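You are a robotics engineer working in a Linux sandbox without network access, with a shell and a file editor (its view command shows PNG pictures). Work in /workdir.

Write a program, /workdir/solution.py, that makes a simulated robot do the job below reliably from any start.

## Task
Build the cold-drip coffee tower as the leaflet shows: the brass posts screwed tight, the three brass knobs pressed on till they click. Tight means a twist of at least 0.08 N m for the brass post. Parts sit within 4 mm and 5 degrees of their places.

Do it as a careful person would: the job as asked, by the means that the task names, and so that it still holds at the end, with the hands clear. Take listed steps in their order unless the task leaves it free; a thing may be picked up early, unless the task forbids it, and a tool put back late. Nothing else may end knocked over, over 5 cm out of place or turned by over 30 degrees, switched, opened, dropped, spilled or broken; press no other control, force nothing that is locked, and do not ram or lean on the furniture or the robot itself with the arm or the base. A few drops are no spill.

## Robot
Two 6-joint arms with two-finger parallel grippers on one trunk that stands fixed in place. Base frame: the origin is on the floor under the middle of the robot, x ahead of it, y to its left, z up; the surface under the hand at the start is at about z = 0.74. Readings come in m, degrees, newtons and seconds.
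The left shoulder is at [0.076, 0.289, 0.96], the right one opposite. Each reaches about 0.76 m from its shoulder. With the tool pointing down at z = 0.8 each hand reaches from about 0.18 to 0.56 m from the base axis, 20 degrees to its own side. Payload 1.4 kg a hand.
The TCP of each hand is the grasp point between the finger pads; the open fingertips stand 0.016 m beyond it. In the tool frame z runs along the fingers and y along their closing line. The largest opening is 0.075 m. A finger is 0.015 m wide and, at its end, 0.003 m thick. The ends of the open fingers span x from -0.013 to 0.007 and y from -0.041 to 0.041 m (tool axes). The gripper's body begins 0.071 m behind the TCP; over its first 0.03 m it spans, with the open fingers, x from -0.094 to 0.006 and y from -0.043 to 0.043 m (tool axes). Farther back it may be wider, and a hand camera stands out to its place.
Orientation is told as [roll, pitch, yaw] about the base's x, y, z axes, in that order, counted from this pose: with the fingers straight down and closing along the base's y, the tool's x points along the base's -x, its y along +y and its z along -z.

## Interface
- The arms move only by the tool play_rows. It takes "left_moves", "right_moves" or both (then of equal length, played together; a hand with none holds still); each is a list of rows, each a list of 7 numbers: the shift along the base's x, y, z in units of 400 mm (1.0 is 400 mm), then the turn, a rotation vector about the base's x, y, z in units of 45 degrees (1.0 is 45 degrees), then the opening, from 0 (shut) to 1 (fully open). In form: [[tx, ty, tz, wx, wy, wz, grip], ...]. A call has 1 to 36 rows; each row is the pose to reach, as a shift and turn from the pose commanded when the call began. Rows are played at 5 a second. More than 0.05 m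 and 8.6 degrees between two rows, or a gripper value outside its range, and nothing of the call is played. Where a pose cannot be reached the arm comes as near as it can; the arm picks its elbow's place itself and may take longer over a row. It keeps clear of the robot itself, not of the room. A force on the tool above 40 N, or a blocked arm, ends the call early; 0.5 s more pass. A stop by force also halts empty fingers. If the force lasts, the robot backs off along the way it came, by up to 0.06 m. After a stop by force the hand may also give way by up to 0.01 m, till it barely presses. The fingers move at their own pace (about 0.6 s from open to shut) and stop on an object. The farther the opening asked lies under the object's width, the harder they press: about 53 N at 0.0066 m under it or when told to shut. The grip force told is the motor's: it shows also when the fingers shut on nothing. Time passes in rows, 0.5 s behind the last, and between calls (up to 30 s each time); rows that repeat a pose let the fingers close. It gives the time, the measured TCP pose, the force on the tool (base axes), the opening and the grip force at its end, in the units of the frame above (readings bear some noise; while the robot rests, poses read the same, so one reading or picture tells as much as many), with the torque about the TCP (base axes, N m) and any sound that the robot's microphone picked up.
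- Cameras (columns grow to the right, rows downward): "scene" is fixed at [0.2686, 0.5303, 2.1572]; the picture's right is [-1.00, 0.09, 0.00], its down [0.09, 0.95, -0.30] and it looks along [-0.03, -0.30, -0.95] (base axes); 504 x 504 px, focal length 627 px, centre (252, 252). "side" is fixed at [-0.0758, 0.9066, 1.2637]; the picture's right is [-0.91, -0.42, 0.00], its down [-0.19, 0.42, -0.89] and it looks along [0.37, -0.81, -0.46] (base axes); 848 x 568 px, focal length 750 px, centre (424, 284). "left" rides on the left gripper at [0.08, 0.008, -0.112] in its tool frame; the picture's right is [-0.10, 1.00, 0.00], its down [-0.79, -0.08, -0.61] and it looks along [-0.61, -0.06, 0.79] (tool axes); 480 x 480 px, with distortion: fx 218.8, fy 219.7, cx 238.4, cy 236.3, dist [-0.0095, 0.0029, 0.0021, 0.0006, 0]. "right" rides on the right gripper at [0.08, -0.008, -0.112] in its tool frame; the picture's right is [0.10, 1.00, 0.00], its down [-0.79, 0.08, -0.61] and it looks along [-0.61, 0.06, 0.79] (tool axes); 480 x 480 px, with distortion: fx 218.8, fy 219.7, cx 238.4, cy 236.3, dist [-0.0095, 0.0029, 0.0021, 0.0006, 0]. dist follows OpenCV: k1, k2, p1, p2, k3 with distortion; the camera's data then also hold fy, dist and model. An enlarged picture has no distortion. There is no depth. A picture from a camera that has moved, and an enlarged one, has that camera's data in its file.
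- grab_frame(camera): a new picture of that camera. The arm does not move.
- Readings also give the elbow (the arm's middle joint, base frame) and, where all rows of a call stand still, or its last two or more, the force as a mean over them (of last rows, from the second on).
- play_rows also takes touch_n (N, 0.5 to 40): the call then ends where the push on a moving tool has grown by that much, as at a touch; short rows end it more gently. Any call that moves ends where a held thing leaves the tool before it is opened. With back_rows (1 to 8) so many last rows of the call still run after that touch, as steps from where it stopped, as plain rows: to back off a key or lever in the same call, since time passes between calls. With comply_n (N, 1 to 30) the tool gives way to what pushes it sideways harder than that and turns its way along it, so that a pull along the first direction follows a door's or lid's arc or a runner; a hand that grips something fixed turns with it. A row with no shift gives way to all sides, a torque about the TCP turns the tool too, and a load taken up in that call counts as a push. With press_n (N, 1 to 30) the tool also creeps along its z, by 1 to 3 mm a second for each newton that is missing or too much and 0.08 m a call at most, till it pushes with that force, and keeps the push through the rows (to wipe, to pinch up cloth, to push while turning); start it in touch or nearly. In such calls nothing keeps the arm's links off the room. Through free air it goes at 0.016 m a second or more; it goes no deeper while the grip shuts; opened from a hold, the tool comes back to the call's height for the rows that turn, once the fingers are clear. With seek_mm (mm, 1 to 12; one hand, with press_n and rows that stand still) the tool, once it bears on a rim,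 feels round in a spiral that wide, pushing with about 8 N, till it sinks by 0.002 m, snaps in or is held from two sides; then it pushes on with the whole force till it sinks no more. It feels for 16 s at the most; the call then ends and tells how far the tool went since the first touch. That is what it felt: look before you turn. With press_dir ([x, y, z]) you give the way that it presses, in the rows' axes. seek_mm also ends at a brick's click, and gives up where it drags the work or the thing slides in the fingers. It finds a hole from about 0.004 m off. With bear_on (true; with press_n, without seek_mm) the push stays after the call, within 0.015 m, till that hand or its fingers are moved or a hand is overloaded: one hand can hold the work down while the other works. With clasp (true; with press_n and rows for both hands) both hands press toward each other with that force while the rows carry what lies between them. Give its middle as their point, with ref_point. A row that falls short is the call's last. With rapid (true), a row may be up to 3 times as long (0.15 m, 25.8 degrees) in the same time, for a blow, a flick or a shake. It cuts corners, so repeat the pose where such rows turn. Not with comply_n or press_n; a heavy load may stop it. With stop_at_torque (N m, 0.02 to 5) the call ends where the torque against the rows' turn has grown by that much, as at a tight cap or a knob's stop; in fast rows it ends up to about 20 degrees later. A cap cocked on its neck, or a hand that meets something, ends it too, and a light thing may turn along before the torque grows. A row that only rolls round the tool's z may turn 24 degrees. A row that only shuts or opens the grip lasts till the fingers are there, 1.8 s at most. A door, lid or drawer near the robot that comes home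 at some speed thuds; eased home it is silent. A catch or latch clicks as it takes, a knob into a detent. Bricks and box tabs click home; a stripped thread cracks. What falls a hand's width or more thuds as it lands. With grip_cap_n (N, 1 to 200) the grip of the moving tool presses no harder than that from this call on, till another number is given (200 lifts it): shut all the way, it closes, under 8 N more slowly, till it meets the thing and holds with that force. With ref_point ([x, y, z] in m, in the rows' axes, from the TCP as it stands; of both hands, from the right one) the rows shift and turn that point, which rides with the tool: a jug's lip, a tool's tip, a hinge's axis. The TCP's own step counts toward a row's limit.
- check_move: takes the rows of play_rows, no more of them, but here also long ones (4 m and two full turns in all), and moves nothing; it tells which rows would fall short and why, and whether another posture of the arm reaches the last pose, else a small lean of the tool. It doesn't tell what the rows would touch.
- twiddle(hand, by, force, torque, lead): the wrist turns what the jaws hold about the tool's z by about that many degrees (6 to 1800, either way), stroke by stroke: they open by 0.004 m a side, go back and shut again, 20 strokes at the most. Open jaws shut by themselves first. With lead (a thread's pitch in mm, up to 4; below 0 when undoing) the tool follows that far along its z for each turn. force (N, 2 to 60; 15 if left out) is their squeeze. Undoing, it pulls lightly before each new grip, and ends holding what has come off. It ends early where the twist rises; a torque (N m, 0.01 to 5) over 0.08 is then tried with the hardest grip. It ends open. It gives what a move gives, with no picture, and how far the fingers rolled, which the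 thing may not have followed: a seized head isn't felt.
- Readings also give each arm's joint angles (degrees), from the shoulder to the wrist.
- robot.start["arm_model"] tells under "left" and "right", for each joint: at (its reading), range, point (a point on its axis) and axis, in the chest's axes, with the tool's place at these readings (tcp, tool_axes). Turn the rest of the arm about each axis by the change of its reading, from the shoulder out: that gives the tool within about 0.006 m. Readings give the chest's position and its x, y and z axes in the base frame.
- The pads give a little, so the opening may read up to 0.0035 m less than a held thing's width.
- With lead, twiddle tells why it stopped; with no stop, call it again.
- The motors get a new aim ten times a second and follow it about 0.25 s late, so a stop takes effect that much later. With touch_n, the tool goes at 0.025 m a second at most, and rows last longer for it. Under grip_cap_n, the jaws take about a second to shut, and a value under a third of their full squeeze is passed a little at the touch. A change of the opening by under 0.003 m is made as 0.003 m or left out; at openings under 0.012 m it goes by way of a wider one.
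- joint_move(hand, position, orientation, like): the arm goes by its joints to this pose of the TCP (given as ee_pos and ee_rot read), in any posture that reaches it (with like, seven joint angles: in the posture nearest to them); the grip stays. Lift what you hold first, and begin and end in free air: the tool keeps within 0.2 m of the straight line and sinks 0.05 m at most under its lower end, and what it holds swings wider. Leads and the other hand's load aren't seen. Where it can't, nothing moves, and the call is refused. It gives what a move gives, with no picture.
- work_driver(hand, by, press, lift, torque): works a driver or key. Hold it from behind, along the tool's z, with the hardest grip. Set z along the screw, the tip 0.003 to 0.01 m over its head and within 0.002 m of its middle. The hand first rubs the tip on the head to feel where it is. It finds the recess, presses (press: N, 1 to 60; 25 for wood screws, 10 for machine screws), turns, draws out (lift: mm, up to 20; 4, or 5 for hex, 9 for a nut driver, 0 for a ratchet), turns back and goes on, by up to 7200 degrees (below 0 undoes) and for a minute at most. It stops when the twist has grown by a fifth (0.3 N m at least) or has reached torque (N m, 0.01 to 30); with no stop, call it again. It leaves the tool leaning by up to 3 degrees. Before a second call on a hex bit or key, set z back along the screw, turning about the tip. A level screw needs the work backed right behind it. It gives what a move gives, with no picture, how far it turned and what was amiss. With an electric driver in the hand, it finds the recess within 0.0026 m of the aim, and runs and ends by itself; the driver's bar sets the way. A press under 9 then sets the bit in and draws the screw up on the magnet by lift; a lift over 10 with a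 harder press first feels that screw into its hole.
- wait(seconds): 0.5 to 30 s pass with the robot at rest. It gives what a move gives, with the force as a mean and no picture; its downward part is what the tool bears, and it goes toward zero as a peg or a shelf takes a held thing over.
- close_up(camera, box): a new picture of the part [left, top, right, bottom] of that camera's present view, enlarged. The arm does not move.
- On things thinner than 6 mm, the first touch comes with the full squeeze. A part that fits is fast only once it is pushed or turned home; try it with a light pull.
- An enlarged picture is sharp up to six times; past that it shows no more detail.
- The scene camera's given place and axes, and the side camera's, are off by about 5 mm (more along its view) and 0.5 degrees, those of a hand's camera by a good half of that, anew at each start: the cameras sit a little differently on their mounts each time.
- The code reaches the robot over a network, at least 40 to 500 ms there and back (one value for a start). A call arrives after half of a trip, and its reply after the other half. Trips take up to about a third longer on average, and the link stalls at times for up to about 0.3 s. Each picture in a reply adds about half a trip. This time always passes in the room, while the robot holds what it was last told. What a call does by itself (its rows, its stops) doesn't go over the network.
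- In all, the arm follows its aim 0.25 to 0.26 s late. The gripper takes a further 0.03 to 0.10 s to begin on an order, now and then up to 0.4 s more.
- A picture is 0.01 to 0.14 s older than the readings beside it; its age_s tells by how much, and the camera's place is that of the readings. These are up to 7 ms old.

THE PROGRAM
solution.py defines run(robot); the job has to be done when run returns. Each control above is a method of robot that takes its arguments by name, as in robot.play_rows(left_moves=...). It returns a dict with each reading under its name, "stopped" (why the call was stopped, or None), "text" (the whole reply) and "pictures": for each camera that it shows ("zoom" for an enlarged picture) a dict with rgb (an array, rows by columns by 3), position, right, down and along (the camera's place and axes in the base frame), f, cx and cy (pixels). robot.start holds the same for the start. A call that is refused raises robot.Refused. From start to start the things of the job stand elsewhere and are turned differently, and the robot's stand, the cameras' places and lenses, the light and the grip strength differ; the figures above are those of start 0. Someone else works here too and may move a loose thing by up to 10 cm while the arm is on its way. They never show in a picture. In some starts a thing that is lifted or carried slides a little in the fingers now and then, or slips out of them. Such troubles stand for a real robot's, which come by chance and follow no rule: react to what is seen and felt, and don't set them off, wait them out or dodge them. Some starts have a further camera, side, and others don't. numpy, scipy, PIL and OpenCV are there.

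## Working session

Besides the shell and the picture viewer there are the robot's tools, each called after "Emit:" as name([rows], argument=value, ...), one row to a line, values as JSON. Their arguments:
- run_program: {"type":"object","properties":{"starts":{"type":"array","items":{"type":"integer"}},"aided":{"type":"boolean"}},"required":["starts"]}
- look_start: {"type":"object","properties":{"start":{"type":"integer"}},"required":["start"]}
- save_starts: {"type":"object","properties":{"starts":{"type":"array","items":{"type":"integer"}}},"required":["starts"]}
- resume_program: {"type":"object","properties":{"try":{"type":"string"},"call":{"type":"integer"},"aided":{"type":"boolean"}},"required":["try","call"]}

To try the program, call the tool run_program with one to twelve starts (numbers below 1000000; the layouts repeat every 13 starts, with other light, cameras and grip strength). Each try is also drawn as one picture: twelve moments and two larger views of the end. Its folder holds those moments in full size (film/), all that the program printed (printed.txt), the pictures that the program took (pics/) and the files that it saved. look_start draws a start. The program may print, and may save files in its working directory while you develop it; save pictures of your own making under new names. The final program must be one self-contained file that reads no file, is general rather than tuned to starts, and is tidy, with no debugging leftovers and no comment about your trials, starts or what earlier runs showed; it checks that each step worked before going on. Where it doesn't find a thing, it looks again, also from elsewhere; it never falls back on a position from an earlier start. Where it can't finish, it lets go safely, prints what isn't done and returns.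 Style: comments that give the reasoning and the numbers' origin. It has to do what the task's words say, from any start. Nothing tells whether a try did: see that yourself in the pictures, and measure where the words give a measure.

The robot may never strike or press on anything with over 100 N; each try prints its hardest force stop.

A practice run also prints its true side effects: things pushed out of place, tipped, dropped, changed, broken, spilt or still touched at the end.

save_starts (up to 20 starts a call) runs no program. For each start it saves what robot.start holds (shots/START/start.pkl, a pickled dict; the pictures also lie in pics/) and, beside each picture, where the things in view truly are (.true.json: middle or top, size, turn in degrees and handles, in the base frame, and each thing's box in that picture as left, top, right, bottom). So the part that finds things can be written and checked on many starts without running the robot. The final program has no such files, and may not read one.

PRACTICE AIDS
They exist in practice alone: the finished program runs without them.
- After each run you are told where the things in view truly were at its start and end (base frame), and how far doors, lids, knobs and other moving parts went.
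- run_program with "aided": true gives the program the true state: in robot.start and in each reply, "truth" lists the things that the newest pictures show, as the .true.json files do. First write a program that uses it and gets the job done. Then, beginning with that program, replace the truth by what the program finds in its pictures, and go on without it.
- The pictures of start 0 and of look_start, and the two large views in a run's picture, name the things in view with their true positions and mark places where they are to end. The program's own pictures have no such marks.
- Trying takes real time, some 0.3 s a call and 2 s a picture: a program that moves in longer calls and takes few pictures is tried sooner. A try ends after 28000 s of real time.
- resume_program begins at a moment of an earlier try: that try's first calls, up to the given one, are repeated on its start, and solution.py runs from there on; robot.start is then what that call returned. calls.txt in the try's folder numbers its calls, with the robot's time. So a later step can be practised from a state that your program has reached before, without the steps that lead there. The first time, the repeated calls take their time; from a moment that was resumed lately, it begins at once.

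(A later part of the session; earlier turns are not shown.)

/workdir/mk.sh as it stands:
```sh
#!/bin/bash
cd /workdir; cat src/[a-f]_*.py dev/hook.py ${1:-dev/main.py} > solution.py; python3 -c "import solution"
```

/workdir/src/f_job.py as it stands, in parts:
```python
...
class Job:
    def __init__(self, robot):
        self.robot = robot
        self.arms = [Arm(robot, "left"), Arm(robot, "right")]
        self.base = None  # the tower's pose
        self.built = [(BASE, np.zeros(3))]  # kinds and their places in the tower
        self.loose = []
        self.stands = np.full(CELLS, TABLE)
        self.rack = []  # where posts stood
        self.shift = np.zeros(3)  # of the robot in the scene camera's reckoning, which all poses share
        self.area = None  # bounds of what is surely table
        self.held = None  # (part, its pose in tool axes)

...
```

```bash
cd /workdir; cat src/c_vision.py src/c_vsurvey.py
```

```text
# -------------------------------------------------------------------- vision

def hidden(points, eye, solids, margin):
    """Which points lie behind one of the solids, grown by `margin`."""
    covered = np.zeros(len(points), bool)
    for planes in solids:
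        height = points @ planes[:, :3].T + planes[:, 3] - margin
        rate = (eye - points) @ planes[:, :3].T
        t = -height / np.where(abs(rate) < 1e-12, 1e-12, rate)
        covered |= np.where(rate < 0, t, 0).max(1) < np.where(rate >= 0, t, 1).min(1)
    return covered


def sectors(normals):
    return np.rint(np.arctan2(normals[:, 1], normals[:, 0]) * 8 / np.pi).astype(int) % 8


class Fit:
    """A shape's pose in camera axes, how firmly the picture fixes it, and the
    share of its edges (0 to 1) that the picture bears out."""

    def __init__(self, T, information=np.zeros((6, 6)), score=0.0, count=0):
        self.T, self.information, self.score, self.count = T, information, score, count


class View:
    """A picture, with the means to lay a shape's edges over it."""

    def __init__(self, picture):
        self.rgb = picture["rgb"]
        self.smooth = cv2.GaussianBlur(self.rgb.astype(np.float32), (0, 0), 0.8)
        self.focal = np.array([picture["f"], picture.get("fy", picture["f"])])
        self.centre = np.array([picture["cx"], picture["cy"]]) - 0.5  # to array indices
        self.distortion = picture.get("dist")
        axes = np.c_[picture["right"], picture["down"], picture["along"]]
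        self.told = pose(picture["position"], Rotation.from_matrix(axes).as_matrix())
        self.pose = self.told
        self.cover = []  # (shape, its pose in camera axes) of what stands in the way
        self.known_strengths = {}

    def pixels(self, points):
        u = points[..., :2] / np.maximum(points[..., 2:], 1e-3)
        if self.distortion is not None:
            k1, k2, p1, p2 = self.distortion[:4]
            x, y = u[..., 0], u[..., 1]
            r2 = np.minimum(x * x + y * y, 4)
            u = u * (1 + k1 * r2 + k2 * r2 * r2)[..., None] + np.stack(
                [2 * p1 * x * y + p2 * (r2 + 2 * x * x), p1 * (r2 + 2 * y * y) + 2 * p2 * x * y], -1)
        return u * self.focal + self.centre

    def contains(self, u):
        return ((u > 3) & (u < np.array(self.rgb.shape[1::-1]) - 4)).all(-1)

    def colours(self, u):
        u = u.astype(np.float32)
        return cv2.remap(self.smooth, u[..., 0], u[..., 1], cv2.INTER_LINEAR,
                         borderMode=cv2.BORDER_REPLICATE)

    def uncovered(self, points, cover=()):
        """Which points (camera axes) are in the picture and in plain sight."""
        free = self.contains(self.pixels(points)) & (points[:, 2] > 0.02)
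        for shape, T in [*self.cover, *cover]:
            free &= ~hidden(apply(inv(T), points), inv(T)[:3, 3], shape.solids, 0.8 * MM)
        return free

    def edges(self, shape, T, cover=()):
        """The visible edge points, their weights, pixels and image normals."""
        eye = inv(T)[:3, 3]
        points, tangents, weights = shape.edges(eye)
        keep = self.uncovered(apply(T, points), cover) & ~hidden(points, eye, shape.solids, -0.3 * MM)
        points, tangents = points[keep], tangents[keep]
        u = self.pixels(apply(T, points))
        along = unit(self.pixels(apply(T, points + 1e-4 * tangents)) - u)
        return points, weights[keep], u, along[:, ::-1] * (-1, 1)

    def nearest_edges(self, u, normals, span):
        """Per point, the strongest near colour step along its normal: (pixels off, strength)."""
        reach = int(min(2 * span.max(), 40)) + 3
        steps = np.arange(-reach, reach + 1)
        line = u[:, None] + steps[None, :, None] * normals[:, None]
        along = (normals[:, ::-1] * (1, -1))[:, None]
        colour = sum(self.colours(line + k * along) for k in (-2, 0, 2)) / 3
        change = colour[:, 2:] - colour[:, :-2]
        grey = change.mean(-1, keepdims=True)
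        # Hue counts double: shadows change only the brightness.
        size = np.sqrt(grey[..., 0] ** 2 + 4 * ((change - grey) ** 2).mean(-1))
        before, here, after = size[:, :-2], size[:, 1:-1], size[:, 2:]
        contrast = here / (colour[:, 2:-2].mean(-1) + 40)
        strength = np.where((here >= before) & (here > after), contrast / (contrast + 0.08), 0)
        place = steps[2:-2] + np.clip(0.5 * (before - after) / np.minimum(before - 2 * here + after, -1e-6),
                                      -0.5, 0.5)
        best = np.arange(len(u)), (strength * np.exp(-0.5 * (place / span[:, None]) ** 2)).argmax(1)
        return place[best], strength[best]

    def refine(self, shape, T, leeway, cover=(), spans=(3, 2, 1, 0.6, 0.4), prior=None):
        """Draw the shape onto the picture's edges, searching `spans` mm round by
        round.  `leeway` tells how far (m, rad; own axes) it may be from `prior`."""
        prior = T if prior is None else prior
        stiffness = np.diag(np.asarray(leeway, float) ** -2)
        for span in spans:
            points, weights, u, normals = self.edges(shape, T, cover)
            if len(points) < 12:
                return Fit(T)
            scale = self.focal[0] * MM / apply(T, points)[:, 2]  # pixels per mm
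            span = np.maximum(span * scale, 1.5)
            place, strength = self.nearest_edges(u, normals, span)
            goal = u + normals * place[:, None]
            slope = np.stack([((self.pixels(apply(T @ nudge(d), points)) - u) * normals).sum(1)
                              for d in 1e-5 * np.eye(6)], 1) / 1e-5
            # An edge is good to 0.15 mm and 0.4 pixels; four neighbours count as one.
            trust = weights * strength ** 2 / (4 * ((0.15 * scale) ** 2 + 0.4 ** 2))
            for _ in range(4):
                error = ((goal - self.pixels(apply(T, points))) * normals).sum(1)
                w = trust / (1 + (2 * error / span) ** 2) ** 2
                information = slope.T @ (slope * w[:, None])
                T = T @ nudge(np.linalg.solve(information + stiffness,
                                              slope.T @ (w * error) - stiffness @ offset(prior, T)))
        support = strength * np.exp(-0.5 * (error / np.maximum(0.3 * scale, 1)) ** 2)
        return Fit(T, information, np.average(support, weights=weights), len(points))

    def strengths(self, stride):
        """Per sector of direction, how much of an edge (0 to 1) each pixel is."""
        if stride not in self.known_strengths:
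            image = cv2.GaussianBlur(np.log(self.smooth + 30), (0, 0), 0.6 * stride)
            image = 2 * image - image.mean(-1, keepdims=True)
            dx, dy = (cv2.Sobel(image, -1, *order) * stride / 8 for order in ((1, 0), (0, 1)))
            angles = np.arange(8, dtype=np.float32)[:, None, None] * np.float32(np.pi / 8)
            xx, xy, yy = ((a * b).mean(-1) for a, b in ((dx, dx), (dx, dy), (dy, dy)))
            size = np.sqrt(abs(xx * np.cos(angles) ** 2 + xy * np.sin(2 * angles) + yy * np.sin(angles) ** 2))
            across = np.maximum(size - np.roll(size, 4, axis=0), 0)
            self.known_strengths[stride] = across / (across + 0.03)
        return self.known_strengths[stride]

    def sweep(self, shape, T, reach, cover=(), count=1):
        """Slide the shape's edges over the picture by up to `reach` m.  Gives,
        for the best matches, the turn of the camera that brings it there."""
        points, weights, u, normals = self.edges(shape, T, cover)
        if len(points) < 12:
            return [np.eye(4)]
        middle = apply(T, points).mean(0)
        scale = self.focal[0] / middle[2]
        stride = max(1, int(0.6 * MM * scale))
        reach = int(reach * scale / stride + 1) * stride
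        sector = sectors(normals)
        votes = np.zeros((2 * reach // stride + 1,) * 2, np.float32)
        for k, strength in enumerate(self.strengths(stride)):
            strength = np.pad(strength, reach)
            for (x, y), w in zip(np.rint(u[sector == k]).astype(int), weights[sector == k]):
                votes += w * strength[y:y + 2 * reach + 1:stride, x:x + 2 * reach + 1:stride]
        turns = []
        for _ in range(count):
            y, x = np.unravel_index(votes.argmax(), votes.shape)
            cv2.circle(votes, (int(x), int(y)), max(2, int(2 * MM * scale / stride)), 0, -1)
            ray = middle / middle[2]
            moved = ray + np.r_[(np.array([x, y]) * stride - reach) / self.focal, 0]
            turns.append(pose(rotation=rot(np.cross(unit(ray), unit(moved)))))
        return turns

    def find(self, shape, T, reach, leeway, cover=(), count=3):
        """The best fit within about `reach` m, across the line of sight, of T."""
        fits = []
        for turn in self.sweep(shape, T, reach, cover, count):
            # Of all ways to get there, take the likeliest under the leeway.
            middle = self.edges(shape, T, cover)[0].mean(0) if turn[0, 0] < 1 else np.zeros(3)
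            u = self.pixels(apply(T, middle))
            slope = np.stack([self.pixels(apply(T @ nudge(d), middle)) - u for d in 1e-5 * np.diag(leeway)], 1)
            step = np.linalg.pinv(slope / 1e-5) @ (self.pixels(apply(turn @ T, middle)) - u)
            fits.append(self.refine(shape, T @ nudge(step * leeway), leeway, cover, prior=T))
        return max(fits, key=lambda fit: fit.score)



def frame(view, points):
    """The square of the view round points in camera axes; enlarging is sharp up to six times."""
    u, size = view.pixels(points), np.array(view.rgb.shape[1::-1])
    half = np.clip(np.ptp(u, axis=0).max() / 2, size.min() / 12, size.min() / 2)
    middle = np.clip((u.min(0) + u.max(0)) / 2, half, size - half)
    return np.r_[middle - half, middle + half].astype(int).tolist()


# -------------------------------------------------------------------- search

PATCH, STEP = 0.16, 2 * MM  # the table is searched patch by patch, in such steps
PATCHES = np.array([(x, y, TABLE) for x in 0.22 + PATCH * np.arange(4) for y in PATCH * np.arange(-3.5, 4)])


def tints(rgb, reference=(0, 0, 0)):
    """Brightness, red over green and green over blue, as logarithms."""
    r, g, b = np.moveaxis(np.log(rgb + 10), -1, 0)
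    return np.stack([g, r - g, g - b], -1) - np.float32(reference)


def likeness(tint, colour):
    middle, spread = np.float32(colour)
    return np.exp(-0.5 * (((tint - middle) / spread) ** 2).sum(-1))


def table_tint(views):
    """The usual tint of wood in the middle of the table."""
    grid = np.mgrid[0.25:0.55:0.01, -0.35:0.35:0.01, TABLE:1].reshape(3, -1).T
    samples = []
    for view in views:
        points = apply(inv(view.pose), grid)
        samples.append(tints(view.colours(view.pixels(points)[None])[0])[view.uncovered(points)])
    samples = np.vstack(samples)
    wood = samples[(samples[:, 1] > 0.05) & (samples[:, 2] > 0.08)]
    return np.median(wood, axis=0) if len(wood) else np.zeros(3)


def surroundings(kind):
    return circle(kind.radius + 15 * MM, 0, 16)[0]


def leeway_of(kind, reach, height=2 * MM, lean=0.25 * DEG, turn=3 * DEG):
    """How far a standing part may be from where it is expected."""
    return np.array([reach, reach, height, lean, lean, turn if kind.plate else 1e-4])


def hints(view, kind, T, match, bare):
    """Likely places (vote, pose) of a kind in the patch round T.  Each edge and
    colour probe maps the patch into the picture by a homography."""
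    count = int(PATCH / STEP) + 5
    world = inv(view.pose)
    lens = np.r_[np.c_[np.diag(view.focal), view.centre], [UP]]
    corner = T[:3, 3] - STEP * (count // 2) * np.array([1, 1, 0])

    def seen(image, point):
        H = lens @ np.c_[STEP * world[:3, :2], apply(world, corner + point)]
        return cv2.warpPerspective(image, H, (count, count), flags=cv2.INTER_LINEAR | cv2.WARP_INVERSE_MAP)

    shape, eye = kind.shape, view.pose[:3, 3] - T[:3, 3]
    points, tangents, weights = shape.edges(eye)
    # Of a plate only the round middle counts here: its turn is not known yet.
    keep = ~hidden(points, eye, shape.solids, -0.3 * MM) & (np.hypot(*points.T[:2]) < 36 * MM)
    keep = np.flatnonzero(keep)[::1 + keep.sum() // 70]
    u, ahead = (view.pixels(apply(world @ T, (points + step * tangents)[keep])) for step in (0, 1e-4))
    strengths = view.strengths(max(2, round(1.5 * MM * view.focal[0] / norm(eye))))
    edge = sum(w * seen(strengths[k], p) for p, w, k in
               zip(points[keep], weights[keep], sectors((ahead - u)[:, ::-1] * (-1, 1)))) / weights[keep].sum()
    colour, around = (np.mean([seen(image, p) for p in probes], axis=0)
                      for image, probes in ((match, kind.probes), (bare, surroundings(kind))))
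    votes = (edge * colour * np.minimum(around / 0.3, 1)).astype(np.float32)
    rows, columns = np.nonzero((votes == cv2.dilate(votes, np.ones((13, 13)))) & (votes > 0.03))
    return [(votes[r, c], pose(corner + STEP * np.array([c, r, 0]))) for r, c in zip(rows, columns)]


def examine(view, kind, T, table):
    """Fit a kind at a hint: (merit, true pose)."""
    turns = np.arange(0, 120, 6) * DEG if kind.plate else [0]
    leeway = leeway_of(kind, 4 * MM, turn=5 * DEG)
    starts = [inv(view.pose) @ T @ upright(yaw=turn) for turn in turns]
    rough = max((view.refine(kind.shape, S, leeway, spans=(3,)) for S in starts), key=lambda fit: fit.score)
    fit = view.refine(kind.shape, rough.T, leeway)
    colour, around = (likeness(tints(view.colours(view.pixels(apply(fit.T, probes))[None])[0], table), wanted).mean()
                      for probes, wanted in ((kind.probes, kind.colour), (surroundings(kind), BARE)))
    usual = 0.25 if kind.name == "carafe" else 0.55  # half of its collar is seen through glass
    return fit.score * min(colour / usual, 1) * min(around / 0.3, 1), levelled(view.pose @ fit.T, T[2, 3])


def vacant(view, kind, T, taken):
    """Whether a part at T would be clear of those `taken` (kind, pose), on the table and in the picture."""
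    if any(apart(T, at) < 0.7 * (kind.radius + other.radius) + 0.012 for other, at in taken):
        return False
    cover = [(other.bulk, inv(view.pose) @ at) for other, at in taken]
    return view.uncovered(apply(inv(view.pose) @ T, kind.probes), cover).mean() > 0.4


def choose(trials, wanted, taken, least):
    """The best trials that do not contradict each other, as (kind, pose)."""
    found = []
    for merit, T, kind, view in sorted(trials, key=lambda trial: -trial[0]):
        lacking = wanted[kind] - sum(other is kind for other, _ in found)
        if merit > least and lacking and vacant(view, kind, T, taken + found):
            found.append((kind, T))
    return found


def detect(sights, wanted, taken):
    """Try the wanted kinds {kind: how many} in one camera's sights (enlarged
    picture, its patches).  Gives trials: (merit, pose, kind, picture)."""
    table, trials = table_tint([view for view, _ in sights]), []
    places = {kind: [] for kind in wanted}
    for view, patches in sights:
        tint = tints(view.smooth, table)
        bare = likeness(tint, BARE)
        for kind in wanted:
            match = likeness(tint, kind.colour)
            for x, y, _ in patches:
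                places[kind] += [(*hint, view) for hint in hints(view, kind, pose((x, y, kind.floor)), match, bare)]
        view.known_strengths.clear()  # they take much memory
    for kind, count in wanted.items():
        sure = taken + choose(trials, wanted, taken, 0.58)
        best = sorted(places[kind], key=lambda place: -place[0])[:80]
        best = [(T, view) for _, T, view in best if vacant(view, kind, T, sure)][:2 + 3 * count]
        trials += [(*examine(view, kind, T, table), kind, view) for T, view in best]
    return trials
```

```bash
cd /workdir; cat src/d_arm.py src/e_room.py dev/hook.py dev/main.py
```

```text
# ---------------------------------------------------------------------- arms

JOINTS = [0, 1, 3, 4, 5, 6]  # the readings list a seventh joint that this arm lacks
NEUTRAL = DEG * np.array([0, 0, 90, 90, 90, 0])  # upper arm upright, tool straight down
FULL = 0.075  # widest opening
# Measured on the arm: how far each joint trails its command by friction and
# sags, its stiffness (N m per rad), how much it bends under load, and its play.
LAG = DEG * np.array([0.28, 0.65, 0.47, 0.42, 0.38, 0.35])
SAG = DEG * np.array([0, 0, -0.2, 0, 0, 0])
STIFFNESS = np.array([80.0, 80, 80, 10, 10, 10])
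BENDING = DEG * np.array([0, 0.08, 0.08, 0.35, 0.35, 0])
PLAY = DEG * np.array([0.13, 0, 0, 0, 0.07, 0])
# Spread of the errors that change from start to start: shift of the whole arm,
# the joints' zeros, the camera's mount, and the bending of arm and wrist.
SPREAD = np.r_[[0.02] * 3, DEG * np.array([0.5, 1, 1, 3, 3, 3]), [3 * MM] * 3, [0.35 * DEG] * 3, 0.3, 0.5]


def linkage(home, axes, points, turns):
    """Tool pose, joint axes and points on them after the joints have turned."""
    T, moved = np.eye(4), []
    for axis, point, turn in zip(axes, points, np.moveaxis(turns, -1, 0)):
        T = T @ pose(point, rot(np.multiply.outer(turn, axis))) @ pose(-point)
        moved.append((T[..., :3, :3] @ axis, apply(T, point)))
    return T @ home, *(np.stack(column, -2) for column in zip(*moved))


class Arm:
    """One arm.  Poses are true ones: the readings corrected by a model of
    their errors, which the hand's camera calibrates."""

    def __init__(self, robot, side):
        self.robot, self.side = robot, side
        start = robot.start
        model = start["arm_model"][side]
        chest = pose(start["chest position"], np.array(start["chest axes"]).T)
        self.q = DEG * np.array(model["at"])[JOINTS]
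        self.limits = DEG * np.array(model["range"])[JOINTS].T
        tool = chest @ pose(model["tcp"], np.array(model["tool_axes"]).T)
        home, axes, self.points = linkage(tool, np.array(model["axis"])[JOINTS] @ chest[:3, :3].T,
                                          apply(chest, model["point"])[JOINTS], NEUTRAL - self.q)
        # In the neutral posture the arm lies in one plane, square to the base.
        self.shoulder = self.points[0] * (1, 1, 0)
        self.points[:, 1] = home[1, 3] = self.shoulder[1]
        self.home, self.axes = pose(home[:3, 3], DOWN), axes.round()
        self.lens = View(start["pictures"][side])
        self.told_mount = inv(self.chain(self.q)[0]) @ self.lens.told
        self.errors, self.play = np.zeros(len(SPREAD)), np.zeros(6)
        self.command = None  # joint angles last asked for; None while unknown
        self.opening = FULL
        self.load = 0.0  # weight in the hand
        self.take(start)

    # Kinematics

    def chain(self, q):
        return linkage(self.home, self.axes, self.points, q - NEUTRAL)

    def jacobian(self, q, point=(0, 0, 0)):
        T, axes, points = self.chain(q)
        return np.c_[cross(axes, apply(T, point) - points), axes].T

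    def weight_torques(self, q):
        """Torque of the links' weight on each joint; masses of a typical 5 kg arm."""
        T, axes, points = self.chain(q)
        p = np.moveaxis(points, -2, 0)
        centres = np.stack([p[0], (p[1] + p[2]) / 2, (p[2] + p[3]) / 2, (p[3] + p[4]) / 2, p[5],
                            apply(T, (-0.044, 0, -0.085))], -2)
        borne = 9.81 * np.triu(np.tile([0, 1.3, 1.0, 0.45, 0.4, 0.7], (6, 1)))
        return (axes * cross(borne @ centres - borne.sum(1)[:, None] * points, -UP)).sum(-1)

    def bias(self, q, errors):
        """True less read joint angles."""
        return errors[3:9] + BENDING * self.weight_torques(q) * (1 + np.repeat(errors[15:], 3))

    def tool(self, q=None):
        """True tool pose, now or at the readings q."""
        q = self.q + self.play if q is None else q
        return pose(self.errors[:3]) @ self.chain(q + self.bias(q, self.errors))[0]

    @property
    def mount(self):
        return self.told_mount @ nudge(self.errors[9:15])

    def solve(self, T):
        """The readings at which the tool truly is at T, and how far they are from
        the joints' limits (below 0 if T is out of reach)."""
        wrist = np.r_[self.points[5, :2], self.points[4, 2]]  # where the last two axes meet
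        at = apply(T @ inv(self.home), wrist) - self.errors[:3] - self.shoulder
        swing = np.arctan2(at[..., 1], at[..., 0])
        R = rot(np.multiply.outer(-swing, UP)) @ T[..., :3, :3] @ DOWN
        pitch = np.arctan2(R[..., 0, 2], R[..., 2, 2])
        # In the arm's plane, as complex numbers: outward + i upward.
        corners = (np.vstack([self.points[1:4], wrist]) - self.shoulder) @ (1, 0, 1j)
        upper, fore, drop = np.diff(corners)
        span = norm(at[..., :2], axis=-1) + 1j * at[..., 2] - corners[0] - drop * np.exp(-1j * pitch)
        cos = (abs(span) ** 2 - abs(upper) ** 2 - abs(fore) ** 2) / abs(2 * upper * fore)
        bend = np.arccos(np.clip(cos, -1, 1))
        elbow = np.angle(fore / upper) + bend
        lift = np.angle((upper + fore * np.exp(-1j * elbow)) / span)
        turns = np.stack([swing, lift, elbow, pitch - lift - elbow, -np.arcsin(np.clip(R[..., 1, 2], -1, 1)),
                          np.arctan2(R[..., 1, 0], R[..., 1, 1])], -1)
        true = NEUTRAL + turns * self.axes.sum(1)
        q = true - self.bias(true - self.errors[3:9], self.errors)
        # A nearly straight elbow (under 12 degrees) counts as a limit, too.
        return q, np.minimum(np.minimum(q - self.limits[0], self.limits[1] - q).min(-1), bend - 12 * DEG)

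    def bearing(self, position):
        """Direction from the shoulder."""
        return np.arctan2(position[..., 1] - self.shoulder[1], position[..., 0] - self.shoulder[0])

    # Motion

    def take(self, reply):
        """Keep a reply's readings."""
        def reading(name):
            return np.array(reply[f"{self.side}_{name}"], float)
        # Angles come in tenths of a degree; the position sharpens them.
        q = DEG * reading("joint angles")[JOINTS]
        J = self.jacobian(q)[:3]
        q = q + J.T @ np.linalg.solve(J @ J.T + 0.01 * np.eye(3), reading("ee_pos") - self.chain(q)[0][:3, 3])
        self.q, self.play = q, np.clip(self.play - (q - self.q), -PLAY, PLAY)
        self.width, self.moment, self.reply = float(reading("width")), reading("moment"), reply

    def jump(self, q):
        """Go to q by the robot's own joint move, which also makes the command known."""
        T = self.chain(q)[0]
        angles = Rotation.from_matrix(T[:3, :3] @ DOWN).as_euler("xyz", degrees=True)
        self.take(self.robot.joint_move(hand=self.side, position=T[:3, 3].tolist(), orientation=angles.tolist(),
                                        like=np.insert(q / DEG, 2, 0).tolist()))
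        self.command = q

    def send(self, commands, opening=None, **options):
        """Play joint commands, one a row; tells whether all were played."""
        if self.command is None:
            self.jump(self.q)
        self.opening = self.opening if opening is None else opening
        grip = float(np.clip(self.opening / FULL, 0, 1))
        limit = (2.7 if options.get("rapid") else 0.9) * np.array([0.05, 8.6 * DEG])
        path, last = [], self.command
        for q in np.clip(commands, self.limits[0] + 0.2 * DEG, self.limits[1] - 0.2 * DEG):
            poses = self.chain(np.linspace(last, q, 9))[0]
            step = np.max([norm(offset(A, B).reshape(2, 3), axis=1) for A, B in zip(poses, poses[1:])], axis=0)
            path += list(np.linspace(last, q, 2 + int(max(8 * step / limit)))[1:])
            last = q
        for chunk in np.array_split(path, 1 + (len(path) - 1) // 36):
            origin = self.chain(self.command)[0]
            rows = [[*(T[:3, 3] - origin[:3, 3]) / 0.4, *rotvec(T[:3, :3] @ origin[:3, :3].T) / (45 * DEG), grip]
                    for T in self.chain(chunk)[0]]
            reply = self.robot.play_rows(**{self.side + "_moves": np.array(rows).tolist()}, **options)
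            self.take(reply)
            self.command = None if reply["stopped"] else chunk[-1]
            if reply["stopped"]:
                return False
        return True

    def effort(self, q, push=0.0):
        """What a command needs beyond q to bear the load and push down with `push` N."""
        return SAG + self.jacobian(q)[2] * (self.load - push) / STIFFNESS

    def trace(self, path, opening=None, push=0.0, **options):
        """Follow joint angles, leading each joint by its friction lag."""
        lead, last, commands = np.zeros(6), self.q, []
        for q in path:
            moved = abs(q - last) > 0.1 * DEG
            lead, last = np.where(moved, np.sign(q - last) * LAG, lead), np.where(moved, q, last)
            commands.append(q + lead + self.effort(q, push))
        return self.send(commands, opening, **options)

    def move(self, goal, speed=0.1, **options):
        """Go straight to a true pose."""
        here = self.tool()
        d = offset(here, goal)
        count = 1 + int(max(norm(d[:3]) / (0.2 * speed), norm(d[3:]) / (7 * DEG)))
        path, room = self.solve(here @ nudge(np.outer(np.arange(1, count + 1) / count, d)))
        if room.min() < -3 * DEG:
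            raise Trouble(f"the {self.side} hand cannot reach {goal[:3, 3].round(3)}")
        return self.trace(path - self.play, **options)

    def settle(self, goal, point=(0, 0, 0), tolerance=0.6 * MM, lever=0.02, height=0.4, tries=12):
        """Bring `point` (tool axes) to where it is with the tool at `goal`.  A joint
        that moves stops about 0.15 degrees off at random, so each go moves as few
        as pay.  A turn counts by `lever` (m), an error in z by the share `height`."""
        weights = np.array([1, 1, height, 0.02, 0.02, lever])
        extra = np.zeros(6)
        for k in range(tries + 1):
            here = self.tool()
            error = weights * np.r_[apply(goal, point) - apply(here, point), rotvec(goal[:3, :3] @ here[:3, :3].T)]
            if k == tries or norm(error) < tolerance * (1 + k / 12):
                return norm(error)
            J, choices = weights[:, None] * self.jacobian(self.q, point), []
            for joints in (list(c) for count in (1, 2, 3, 4, 6) for c in combinations(range(6), count)):
                step, A = np.zeros(6), J[:, joints]
                step[joints] = np.linalg.solve(A.T @ A + 1e-5 * np.eye(len(joints)), A.T @ error)
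                choices.append((norm(error - J @ step) ** 2 + (0.1 * DEG * norm(A)) ** 2, step))
            step = min(choices, key=lambda choice: choice[0])[1]
            way, before = np.sign(step), self.q
            extra = np.where(extra * way > 0, extra, 0)
            self.send([self.q + step + way * (LAG + PLAY) + abs(way) * self.play + extra + self.effort(self.q)])
            extra = np.where(abs(self.q - before) < 0.08 * DEG, extra + 0.3 * way * LAG, 0)

    def grip(self, opening, **options):
        """Work the fingers with the joints relaxed where they are."""
        self.trace([self.q], opening, **options)

    # Sight

    def look(self, points):
        """A picture, enlarged round the true world points."""
        box = frame(self.lens, apply(inv(self.tool() @ self.mount), points))
        view = View(self.robot.close_up(camera=self.side, box=box)["pictures"]["zoom"])
        # The arm may have crept on since its last reading; the picture tells by how much.
        T, now = self.chain(self.q)[0], view.told @ inv(self.told_mount)
        weights = np.repeat([1, 0.2], 3)
        J = weights[:, None] * self.jacobian(self.q)
        crept = weights * np.r_[now[:3, 3] - T[:3, 3], rotvec(now[:3, :3] @ T[:3, :3].T)]
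        step = np.linalg.solve(J.T @ J + 1e-4 * np.eye(6), J.T @ crept)
        self.q, self.play = self.q + step, np.clip(self.play - step, -PLAY, PLAY)
        view.pose = self.tool() @ self.mount
        view.cover = [(finger_shape(self.width), inv(self.mount))]
        return view

    def calibrate(self, sightings, fingers):
        """Fit the error model to sightings (joint angles, fit, true pose of the
        thing) and to a fit of the fingers.  Gives each sighting's misfit."""
        def whitening(fit, floor):
            return inv(np.linalg.cholesky(inv(fit.information + np.eye(6)) + np.diag(np.repeat(floor, 3) ** 2)))
        q, fits, things = zip(*sightings)
        q, things = np.array(q), np.array(things)
        # The model leaves about 0.5 mm and 0.12 degrees unexplained.
        scales = [whitening(fingers, (0.3 * MM, 0.3 * DEG))] + [whitening(fit, (0.5 * MM, 0.12 * DEG)) for fit in fits]

        def residuals(errors):
            mount = self.told_mount @ nudge(errors[9:15])
            seen = inv(pose(errors[:3]) @ self.chain(q + self.bias(q, errors))[0] @ mount) @ things
            rows = np.concatenate([scale @ offset(fit.T, T)
                                   for scale, fit, T in zip(scales, [fingers, *fits], [inv(mount), *seen])])
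            return np.r_[rows / (1 + rows ** 2 / 9) ** 0.25, errors / SPREAD]
        result = least_squares(residuals, self.errors, x_scale=SPREAD, max_nfev=30)
        self.errors = result.x
        return norm(result.fun[6:-len(SPREAD)].reshape(-1, 6), axis=1)


# ---------------------------------------------------------------- free space

CELL, ORIGIN, CELLS = 2 * MM, np.array([-0.2, -0.8]), (560, 800)  # the map's grid
MARGINS = MM * np.array([0, 2, 4, 7, 10, 15, 22, 30])


def box(x, y, z, counts):
    """Points that fill a box given in mm."""
    return MM * np.stack(np.meshgrid(*map(np.linspace, *zip(x, y, z), counts)), -1).reshape(-1, 3)


def finger_points(opening):
    z = np.linspace(FINGER[0, 0] + 2.5 * MM, FINGER[-1, 0], 12)
    far, thick = (np.interp(-z, -FINGER[:, 0], FINGER[:, k]) for k in (1, 2))
    return np.vstack([np.c_[6.2 * MM + share * (far - 6.2 * MM), side * (opening / 2 + layer * thick), z]
                      for side in (-1, 1) for share in np.linspace(0, 1, 5) for layer in (0, 1 - 0.5 * share)])


# The rest of the hand in tool axes, from the robot's data and from pictures:
# its body, the wrist behind it, and the camera with its stalk.
HAND = np.vstack([box((-94, 8), (-45, 45), (-70, -100), (10, 9, 2)), box((-74, -14), (-30, 30), (-120, -200), (2, 4, 4)),
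                  apply(pose((0.088, 0, -0.122), rot((0, -0.65, 0))), box((-14, 14), (-24, 24), (-14, 14), (3, 5, 3))),
                  box((0, 60), (-8, 8), (-120, -120), (6, 2, 1))])
BALL = np.vstack([-UP, circle(1, 0, 8)[0], circle(0.7, -0.7, 6)[0]])  # lower half of a unit ball


def cell(points):
    index = np.rint((points[..., :2] - ORIGIN) / CELL).astype(int)
    return tuple(np.clip(index[..., k], 0, CELLS[k] - 1) for k in (0, 1))


def cell_points(stride=1):
    """The cells' middles on the table."""
    xy = ORIGIN + CELL * np.moveaxis(np.mgrid[:CELLS[0]:stride, :CELLS[1]:stride], 0, -1)
    return np.dstack([xy, np.full(xy.shape[:2], TABLE)])


def disc(radius):
    return cv2.getStructuringElement(cv2.MORPH_ELLIPSE, (2 * round(radius / CELL) + 1,) * 2)


def stand_heights(cameras):
    """Heights of the leaflet stands: wide colourless areas where no picture shows
    wood.  Seen from the side, none rises faster than 4 in 1 or above 0.29 m."""
    grid = cell_points(2)
    wood, pale = np.zeros((2, *grid.shape[:2]), bool)
    for sights in cameras:
        table = table_tint([view for view, _ in sights])
        for view, _ in sights:
            points = apply(inv(view.pose), grid)
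            u = view.pixels(points)
            tint, seen = tints(view.colours(u), table), view.contains(u) & (grid[..., 0] > 0.3)
            seen[seen] = view.uncovered(points[seen])
            wood |= seen & (likeness(tint, BARE) > 0.3)
            pale |= seen & (tint[..., 1] < -0.06) & (tint[..., 2] < -0.1)
    mask = cv2.medianBlur(cv2.resize(np.uint8(pale & ~wood), CELLS[::-1], interpolation=cv2.INTER_NEAREST), 7)
    _, labels, sizes, _ = cv2.connectedComponentsWithStats(mask)
    mask &= sizes[labels, cv2.CC_STAT_WIDTH] > 0.16 / CELL  # wider than any part
    mask = np.maximum.accumulate(mask, axis=0)  # what lies behind them is avoided, too
    mask = cv2.dilate(cv2.morphologyEx(mask, cv2.MORPH_OPEN, disc(0.04)), disc(4 * MM))
    return TABLE + np.minimum(4 * CELL * cv2.distanceTransform(mask, cv2.DIST_L2, 3), 0.29)


class Room:
    """How high things stand at each spot, and how far an arm keeps from them."""

    def __init__(self, ground, things):
        self.heights = heights = ground.astype(np.float32)
        grid = cell_points()
        for kind, T in things:
            reach = kind.radius + kind.height * np.sin(lean_of(T)) + CELL
            window = tuple(slice(a, b + 1) for a, b in zip(cell(T[:3, 3] - reach), cell(T[:3, 3] + reach)))
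            for planes in kind.bulk.solids:
                planes = planes @ inv(T)
                rise = np.where(abs(planes[:, 2]) < 1e-6, 1e-6, planes[:, 2])
                z = (CELL / 4 - grid[window][..., :2] @ planes[:, :2].T - planes[:, 3]) / rise
                top, bottom = z[..., rise > 0].min(-1), z[..., rise < 0].max(-1)
                heights[window] = np.maximum(heights[window], np.where(top > bottom, top, 0))
        self.grown = np.stack([cv2.dilate(heights, disc(margin)) for margin in MARGINS])

    def gap(self, points, support=0.0):
        """The widest margin that all points keep from what is higher than `support`;
        below 0 if one is inside something."""
        heights = self.grown[(slice(None), *cell(points))]
        above = np.where(heights > support + 2 * MM, points[..., 2] - heights, 1).min(-1)
        count = (np.moveaxis(above, 0, -1) > MARGINS).sum(-1)
        return np.where(count, MARGINS[count - 1], np.minimum(above[0], -MM))

    def clearance(self, arm, q, opening, support=0.0, load=np.zeros((0, 3))):
        """The gap for the arm at q; only the fingers may come close to `support`."""
        T, (_, axes, p) = arm.tool(q), arm.chain(q)
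        motor = p[..., 4, :] + 0.02 * arm.axes[4].sum() * axes[..., 4, :]
        links = np.stack([motor, p[..., 3, :], (2 * p[..., 3, :] + p[..., 2, :]) / 3], -2)
        links = (links[..., None, :] + 0.05 * BALL).reshape(*q.shape[:-1], -1, 3)
        return np.minimum(self.gap(apply(T, finger_points(opening)), support),
                          self.gap(np.concatenate([apply(T, np.vstack([HAND, load])), links], -2)))

    def ease(self, arm, tools, rise, opening, support):
        """The cost of working at these tool poses and up to `rise` above them:
        about 1 for an awkward pose, infinite for an impossible one."""
        q, slack = arm.solve(tools)
        slack = np.minimum(slack, arm.solve(raised(tools, rise))[1])
        cost, fit = np.full(slack.shape, np.inf), slack > 1.5 * DEG
        if fit.any():
            gap = self.clearance(arm, q[fit], opening, support)
            cost[fit] = (np.where(gap > 0, (6 * MM / (abs(gap) + MM)) ** 2, np.inf) + np.exp(1 - slack[fit] / (7 * DEG))
                         + 0.15 * norm((q[fit] - NEUTRAL)[:, 4:], axis=1) ** 2)
        return cost

    def route(self, arm, goal, opening, load):
        """Joint angles to pass on the way to `goal`: the shortest way that keeps
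        30 mm clear, over poses above and behind both ends; else the clearest."""
        def gap(a, b):
            count = 3 + int(abs(b - a).max() / (1.5 * DEG))
            return self.clearance(arm, np.linspace(a, b, count), opening, load=load).min()

        def exits(q):
            T = arm.tool(q)
            inward = -heading(arm.bearing(T[:3, 3]))
            shifts = [dz * UP + dr * inward for dz in (0.03, 0.06, 0.1, 0.15, 0.22) for dr in (0, 0.05, 0.11, 0.2)]
            options, slack = arm.solve(pose(shifts) @ T)
            own = gap(q, q)
            options = [(o, gap(q, o)) for o in options[slack > 0]]
            # Leaving an end costs nothing as long as the way is no tighter than the end itself.
            return [(q, 1.0)] + [(o, 1.0 if g >= min(own, 15 * MM) else g) for o, g in options]

        ways = [(a, b, min(ga, gb)) for (a, ga), (b, gb) in product(exits(arm.q), exits(goal))]
        ways.sort(key=lambda way: norm(np.diff([arm.q, way[0], way[1], goal], axis=0), axis=1).sum())
        best, widest = None, -np.inf
        for a, b, ends in ways:
            if ends > widest and min(gap(a, a), gap(b, b)) > widest and (found := min(ends, gap(a, b))) > widest:
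                best, widest = [a, b, goal], found
        return best, widest


# ---- development hooks (not part of the final program)
import pickle, time, os, functools, traceback, sys
np.set_printoptions(precision=2,suppress=True,linewidth=220,legacy='1.25')
U6=np.array([1e3]*3+[1/DEG]*3)
SHAPES={k:v.shape for k,v in KIT.items()}
_N=[0]; _R=[None]
def LOG(*a):
    r=_R[0]
    if r is None: return
    with open('log.txt','a') as f: print(f'[{r.n} {r.t:.0f}]',*a,file=f)
def STATUS(arm,tag=''):
    r=arm.reply; LOG(tag,'F',np.array(r.get(arm.side+'_mean force',r[arm.side+'_wrist_force'])),'M',arm.moment,'w %.1f g %.0f'%(arm.width*1e3,r[arm.side+'_grip_force']))
def overlay(view,items,k=1):
    im=cv2.resize(view.rgb[:,:,::-1],None,fx=k,fy=k,interpolation=cv2.INTER_CUBIC) if k!=1 else view.rgb[:,:,::-1].copy()
    for (shape,T,cover),col in zip(items,[(0,255,0),(255,0,255),(255,255,0),(0,0,255)]*9):
        P,W,u,n=view.edges(shape,T,cover)
        for p in u: cv2.circle(im,tuple(np.rint(((p+.5)*k-.5)*4).astype(int).tolist()),2,col,-1,cv2.LINE_AA,2)
    return im
def SNAP(view,items,name):
    if _R[0] is None: return
    os.makedirs('dbg',exist_ok=True); n=_R[0].n
    im=overlay(view,items); cv2.putText(im,f'{n} {name}',(3,14),0,.45,(0,0,255),1)
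    f=f'dbg/{n:04d}'
    while os.path.exists(f+'.jpg'): f+='b'
    cv2.imwrite(f+'.jpg',im)
    pickle.dump((view.pose,[(T,) for _,T,_ in items],name),open(f+'.pkl','wb'))
def DUMP(job,name,x): pickle.dump(x,open(name+'.pkl','wb'))
class Proxy:
    def __init__(s,robot,n=0): s.r=robot; s.n=n; s.start=robot.start; s.Refused=robot.Refused; s.t=robot.start['time']; _R[0]=s
    def __getattr__(s,k):
        f=getattr(s.r,k)
        def g(**kw):
            s.n+=1; r=f(**kw); s.t=r.get('time',s.t)
            if r.get('stopped'): LOG('!! STOPPED',k,r['stopped'])
            for key in r:
                if not key.startswith(('left','right','chest')) and key not in('time','stopped','text','pictures','truth','arm_model'): LOG('!! KEY',key,r[key])
            return r
        return g
def _enc(x):
    if isinstance(x,Kind): return ('KIND',x.name)
    if isinstance(x,Part): return ('PART',x.kind.name,x.T,{k:v for k,v in x.__dict__.items() if k not in('kind','T')})
    if isinstance(x,(list,tuple)): return type(x)(map(_enc,x))
    return x
def _dec(x):
    if isinstance(x,tuple) and x and isinstance(x[0],str) and x[0]=='KIND': return KIT[x[1]]
    if isinstance(x,tuple) and x and isinstance(x[0],str) and x[0]=='PART':
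        p=Part(KIT[x[1]],x[2]); p.__dict__.update(x[3]); return p
    if isinstance(x,(list,tuple)): return type(x)(map(_dec,x))
    return x
def CHECKPOINT(job,name):
    if _R[0] is None: return
    st={k:_enc(v) for k,v in job.__dict__.items() if k in('base','built','loose','rack','shift','area')}; st['stands']=job.stands.astype(np.float16)
    arms=[{k:v for k,v in a.__dict__.items() if k not in('robot','reply','lens')} for a in job.arms]
    if not os.path.exists('first.pkl'): pickle.dump(job.robot.start,open('first.pkl','wb'))
    pickle.dump((job.robot.n,st,arms),open(f'ck{name}_{job.robot.n}.pkl','wb')); LOG('==== checkpoint',name)
def RESTORE(robot,path):
    n,st,arms=pickle.load(open(path,'rb')); first=pickle.load(open(os.path.dirname(path)+'/first.pkl','rb'))
    if robot is None:
        class p: pass
    else: p=Proxy(robot,n)
    p.start=first; job=Job(p)
    job.__dict__.update({k:_dec(v) for k,v in st.items()}); job.stands=job.stands.astype(float).round(3)
    for a,d in zip(job.arms,arms): a.__dict__.update(d)
    return job


def run(robot):
    ck=open('/workdir/dev/resume.txt').read().strip() if robot.start['time']>1 else None
    try:
        if ck: job=RESTORE(robot,ck)
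        else:
            job=Job(Proxy(robot)); job.get_ready()
        job.build(); print('DONE',job.robot.t)
    except Exception as e:
        LOG(traceback.format_exc()); print('FAILED at',len(job.built),repr(e)[:200])
```

```bash
cd /workdir; sed -i 's/        self.held = None  # (part, its pose in tool axes)/        self.held = None  # (part, its pose in tool axes)\n        self.last = None  # the arm that worked last/' src/f_job.py; ./mk.sh
```

```text
(no output)
```

Emit:
run_program(starts=[4,6])

```text
start 4: the program ran to its end; ended at 304 s after 228 calls; force stops 0; side effects: tower low2 is still touched; picture: runs/014_start4/film.png
truly, at the start (base frame, m): tower base middle [0.41, -0.037, 0.754], turned 9.0 degrees; black post middle [0.385, 0.211, 0.799], turned -113.0 degrees; black post middle [0.365, 0.163, 0.799], turned -113.0 degrees; black post middle [0.345, 0.115, 0.799], turned -113.0 degrees; dark shelf middle [0.605, 0.134, 0.745], turned -74.0 degrees; pale shelf middle [0.598, 0.325, 0.745], turned 95.0 degrees; glass carafe middle [0.579, -0.439, 0.774], turned 22.0 degrees; grounds cup middle [0.484, -0.19, 0.764], turned -79.0 degrees; drip screen middle [0.612, -0.166, 0.75], turned 146.0 degrees; blue water tank middle [0.544, -0.289, 0.779], turned -135.0 degrees; tank lid middle [0.425, -0.291, 0.755], turned -19.0 degrees; brass post middle [0.437, 0.189, 0.81], turned -113.0 degrees; brass knob middle [0.586, -0.027, 0.75], turned 61.0 degrees; brass post middle [0.417, 0.141, 0.81], turned -113.0 degrees; brass knob middle [0.452, -0.436, 0.75], turned 18.0 degrees; brass post middle [0.397, 0.093, 0.81], turned -113.0 degrees
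truly, at the end (base frame, m): tower base middle [0.41, -0.037, 0.754], turned 9.0 degrees; black post middle [0.385, 0.211, 0.799], turned -112.0 degrees; black post middle [0.365, 0.163, 0.799], turned -112.0 degrees; black post middle [0.345, 0.115, 0.799], turned -112.0 degrees; dark shelf middle [0.605, 0.134, 0.745], turned -74.0 degrees; pale shelf middle [0.598, 0.325, 0.745], turned 95.0 degrees; glass carafe middle [0.579, -0.439, 0.774], turned 22.0 degrees; grounds cup middle [0.484, -0.19, 0.764], turned -79.0 degrees; drip screen middle [0.612, -0.166, 0.75], turned 146.0 degrees; blue water tank middle [0.544, -0.289, 0.779], turned -135.0 degrees; tank lid middle [0.425, -0.291, 0.755], turned -19.0 degrees; brass post middle [0.437, 0.189, 0.81], turned -112.0 degrees; brass knob middle [0.586, -0.027, 0.75], turned 61.0 degrees; brass post middle [0.417, 0.141, 0.81], turned -112.0 degrees; brass knob middle [0.452, -0.436, 0.75], turned 18.0 degrees; brass post middle [0.466, -0.073, 0.831], turned -143.0 degrees
FAILED at 1 Trouble('the brass post does not go in')

start 6: the program ran to its end; ended at 439 s after 266 calls; force stops 0; side effects: tower low0 is still touched; picture: runs/014_start6/film.png
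truly, at the start (base frame, m): tower base middle [0.375, -0.078, 0.754], turned 131.0 degrees; black post middle [0.267, 0.24, 0.799], turned -89.0 degrees; black post middle [0.268, 0.188, 0.799], turned -89.0 degrees; black post middle [0.27, 0.136, 0.799], turned -89.0 degrees; dark shelf middle [0.429, 0.194, 0.745], turned -84.0 degrees; pale shelf middle [0.479, 0.362, 0.745], turned 4.0 degrees; glass carafe middle [0.553, -0.186, 0.774], turned -82.0 degrees; grounds cup middle [0.519, -0.29, 0.764], turned 40.0 degrees; drip screen middle [0.526, -0.008, 0.75], turned -154.0 degrees; blue water tank middle [0.457, -0.414, 0.779], turned -23.0 degrees; tank lid middle [0.325, -0.329, 0.755], turned -68.0 degrees; brass post middle [0.323, 0.241, 0.81], turned -89.0 degrees; brass knob middle [0.403, 0.071, 0.75], turned -85.0 degrees; brass post middle [0.324, 0.189, 0.81], turned -89.0 degrees; brass knob middle [0.435, -0.305, 0.75], turned -13.0 degrees; brass post middle [0.326, 0.137, 0.81], turned -89.0 degrees
truly, at the end (base frame, m): tower base middle [0.375, -0.078, 0.754], turned 131.0 degrees; black post middle [0.267, 0.24, 0.799], turned -89.0 degrees; black post middle [0.268, 0.188, 0.799], turned -89.0 degrees; black post middle [0.27, 0.136, 0.799], turned -89.0 degrees; dark shelf middle [0.429, 0.194, 0.745], turned -84.0 degrees; pale shelf middle [0.479, 0.362, 0.745], turned 4.0 degrees; glass carafe middle [0.553, -0.186, 0.774], turned -82.0 degrees; grounds cup middle [0.519, -0.29, 0.764], turned 40.0 degrees; drip screen middle [0.526, -0.008, 0.75], turned -154.0 degrees; blue water tank middle [0.457, -0.414, 0.779], turned -23.0 degrees; tank lid middle [0.325, -0.329, 0.755], turned -68.0 degrees; brass post middle [0.377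, -0.012, 0.829], turned -127.0 degrees; brass knob middle [0.403, 0.071, 0.75], turned -85.0 degrees; brass post middle [0.324, 0.189, 0.81], turned -89.0 degrees; brass knob middle [0.435, -0.305, 0.75], turned -13.0 degrees; brass post middle [0.443, -0.088, 0.814], turned -137.0 degrees
FAILED at 2 Trouble('the brass post does not go in')
```

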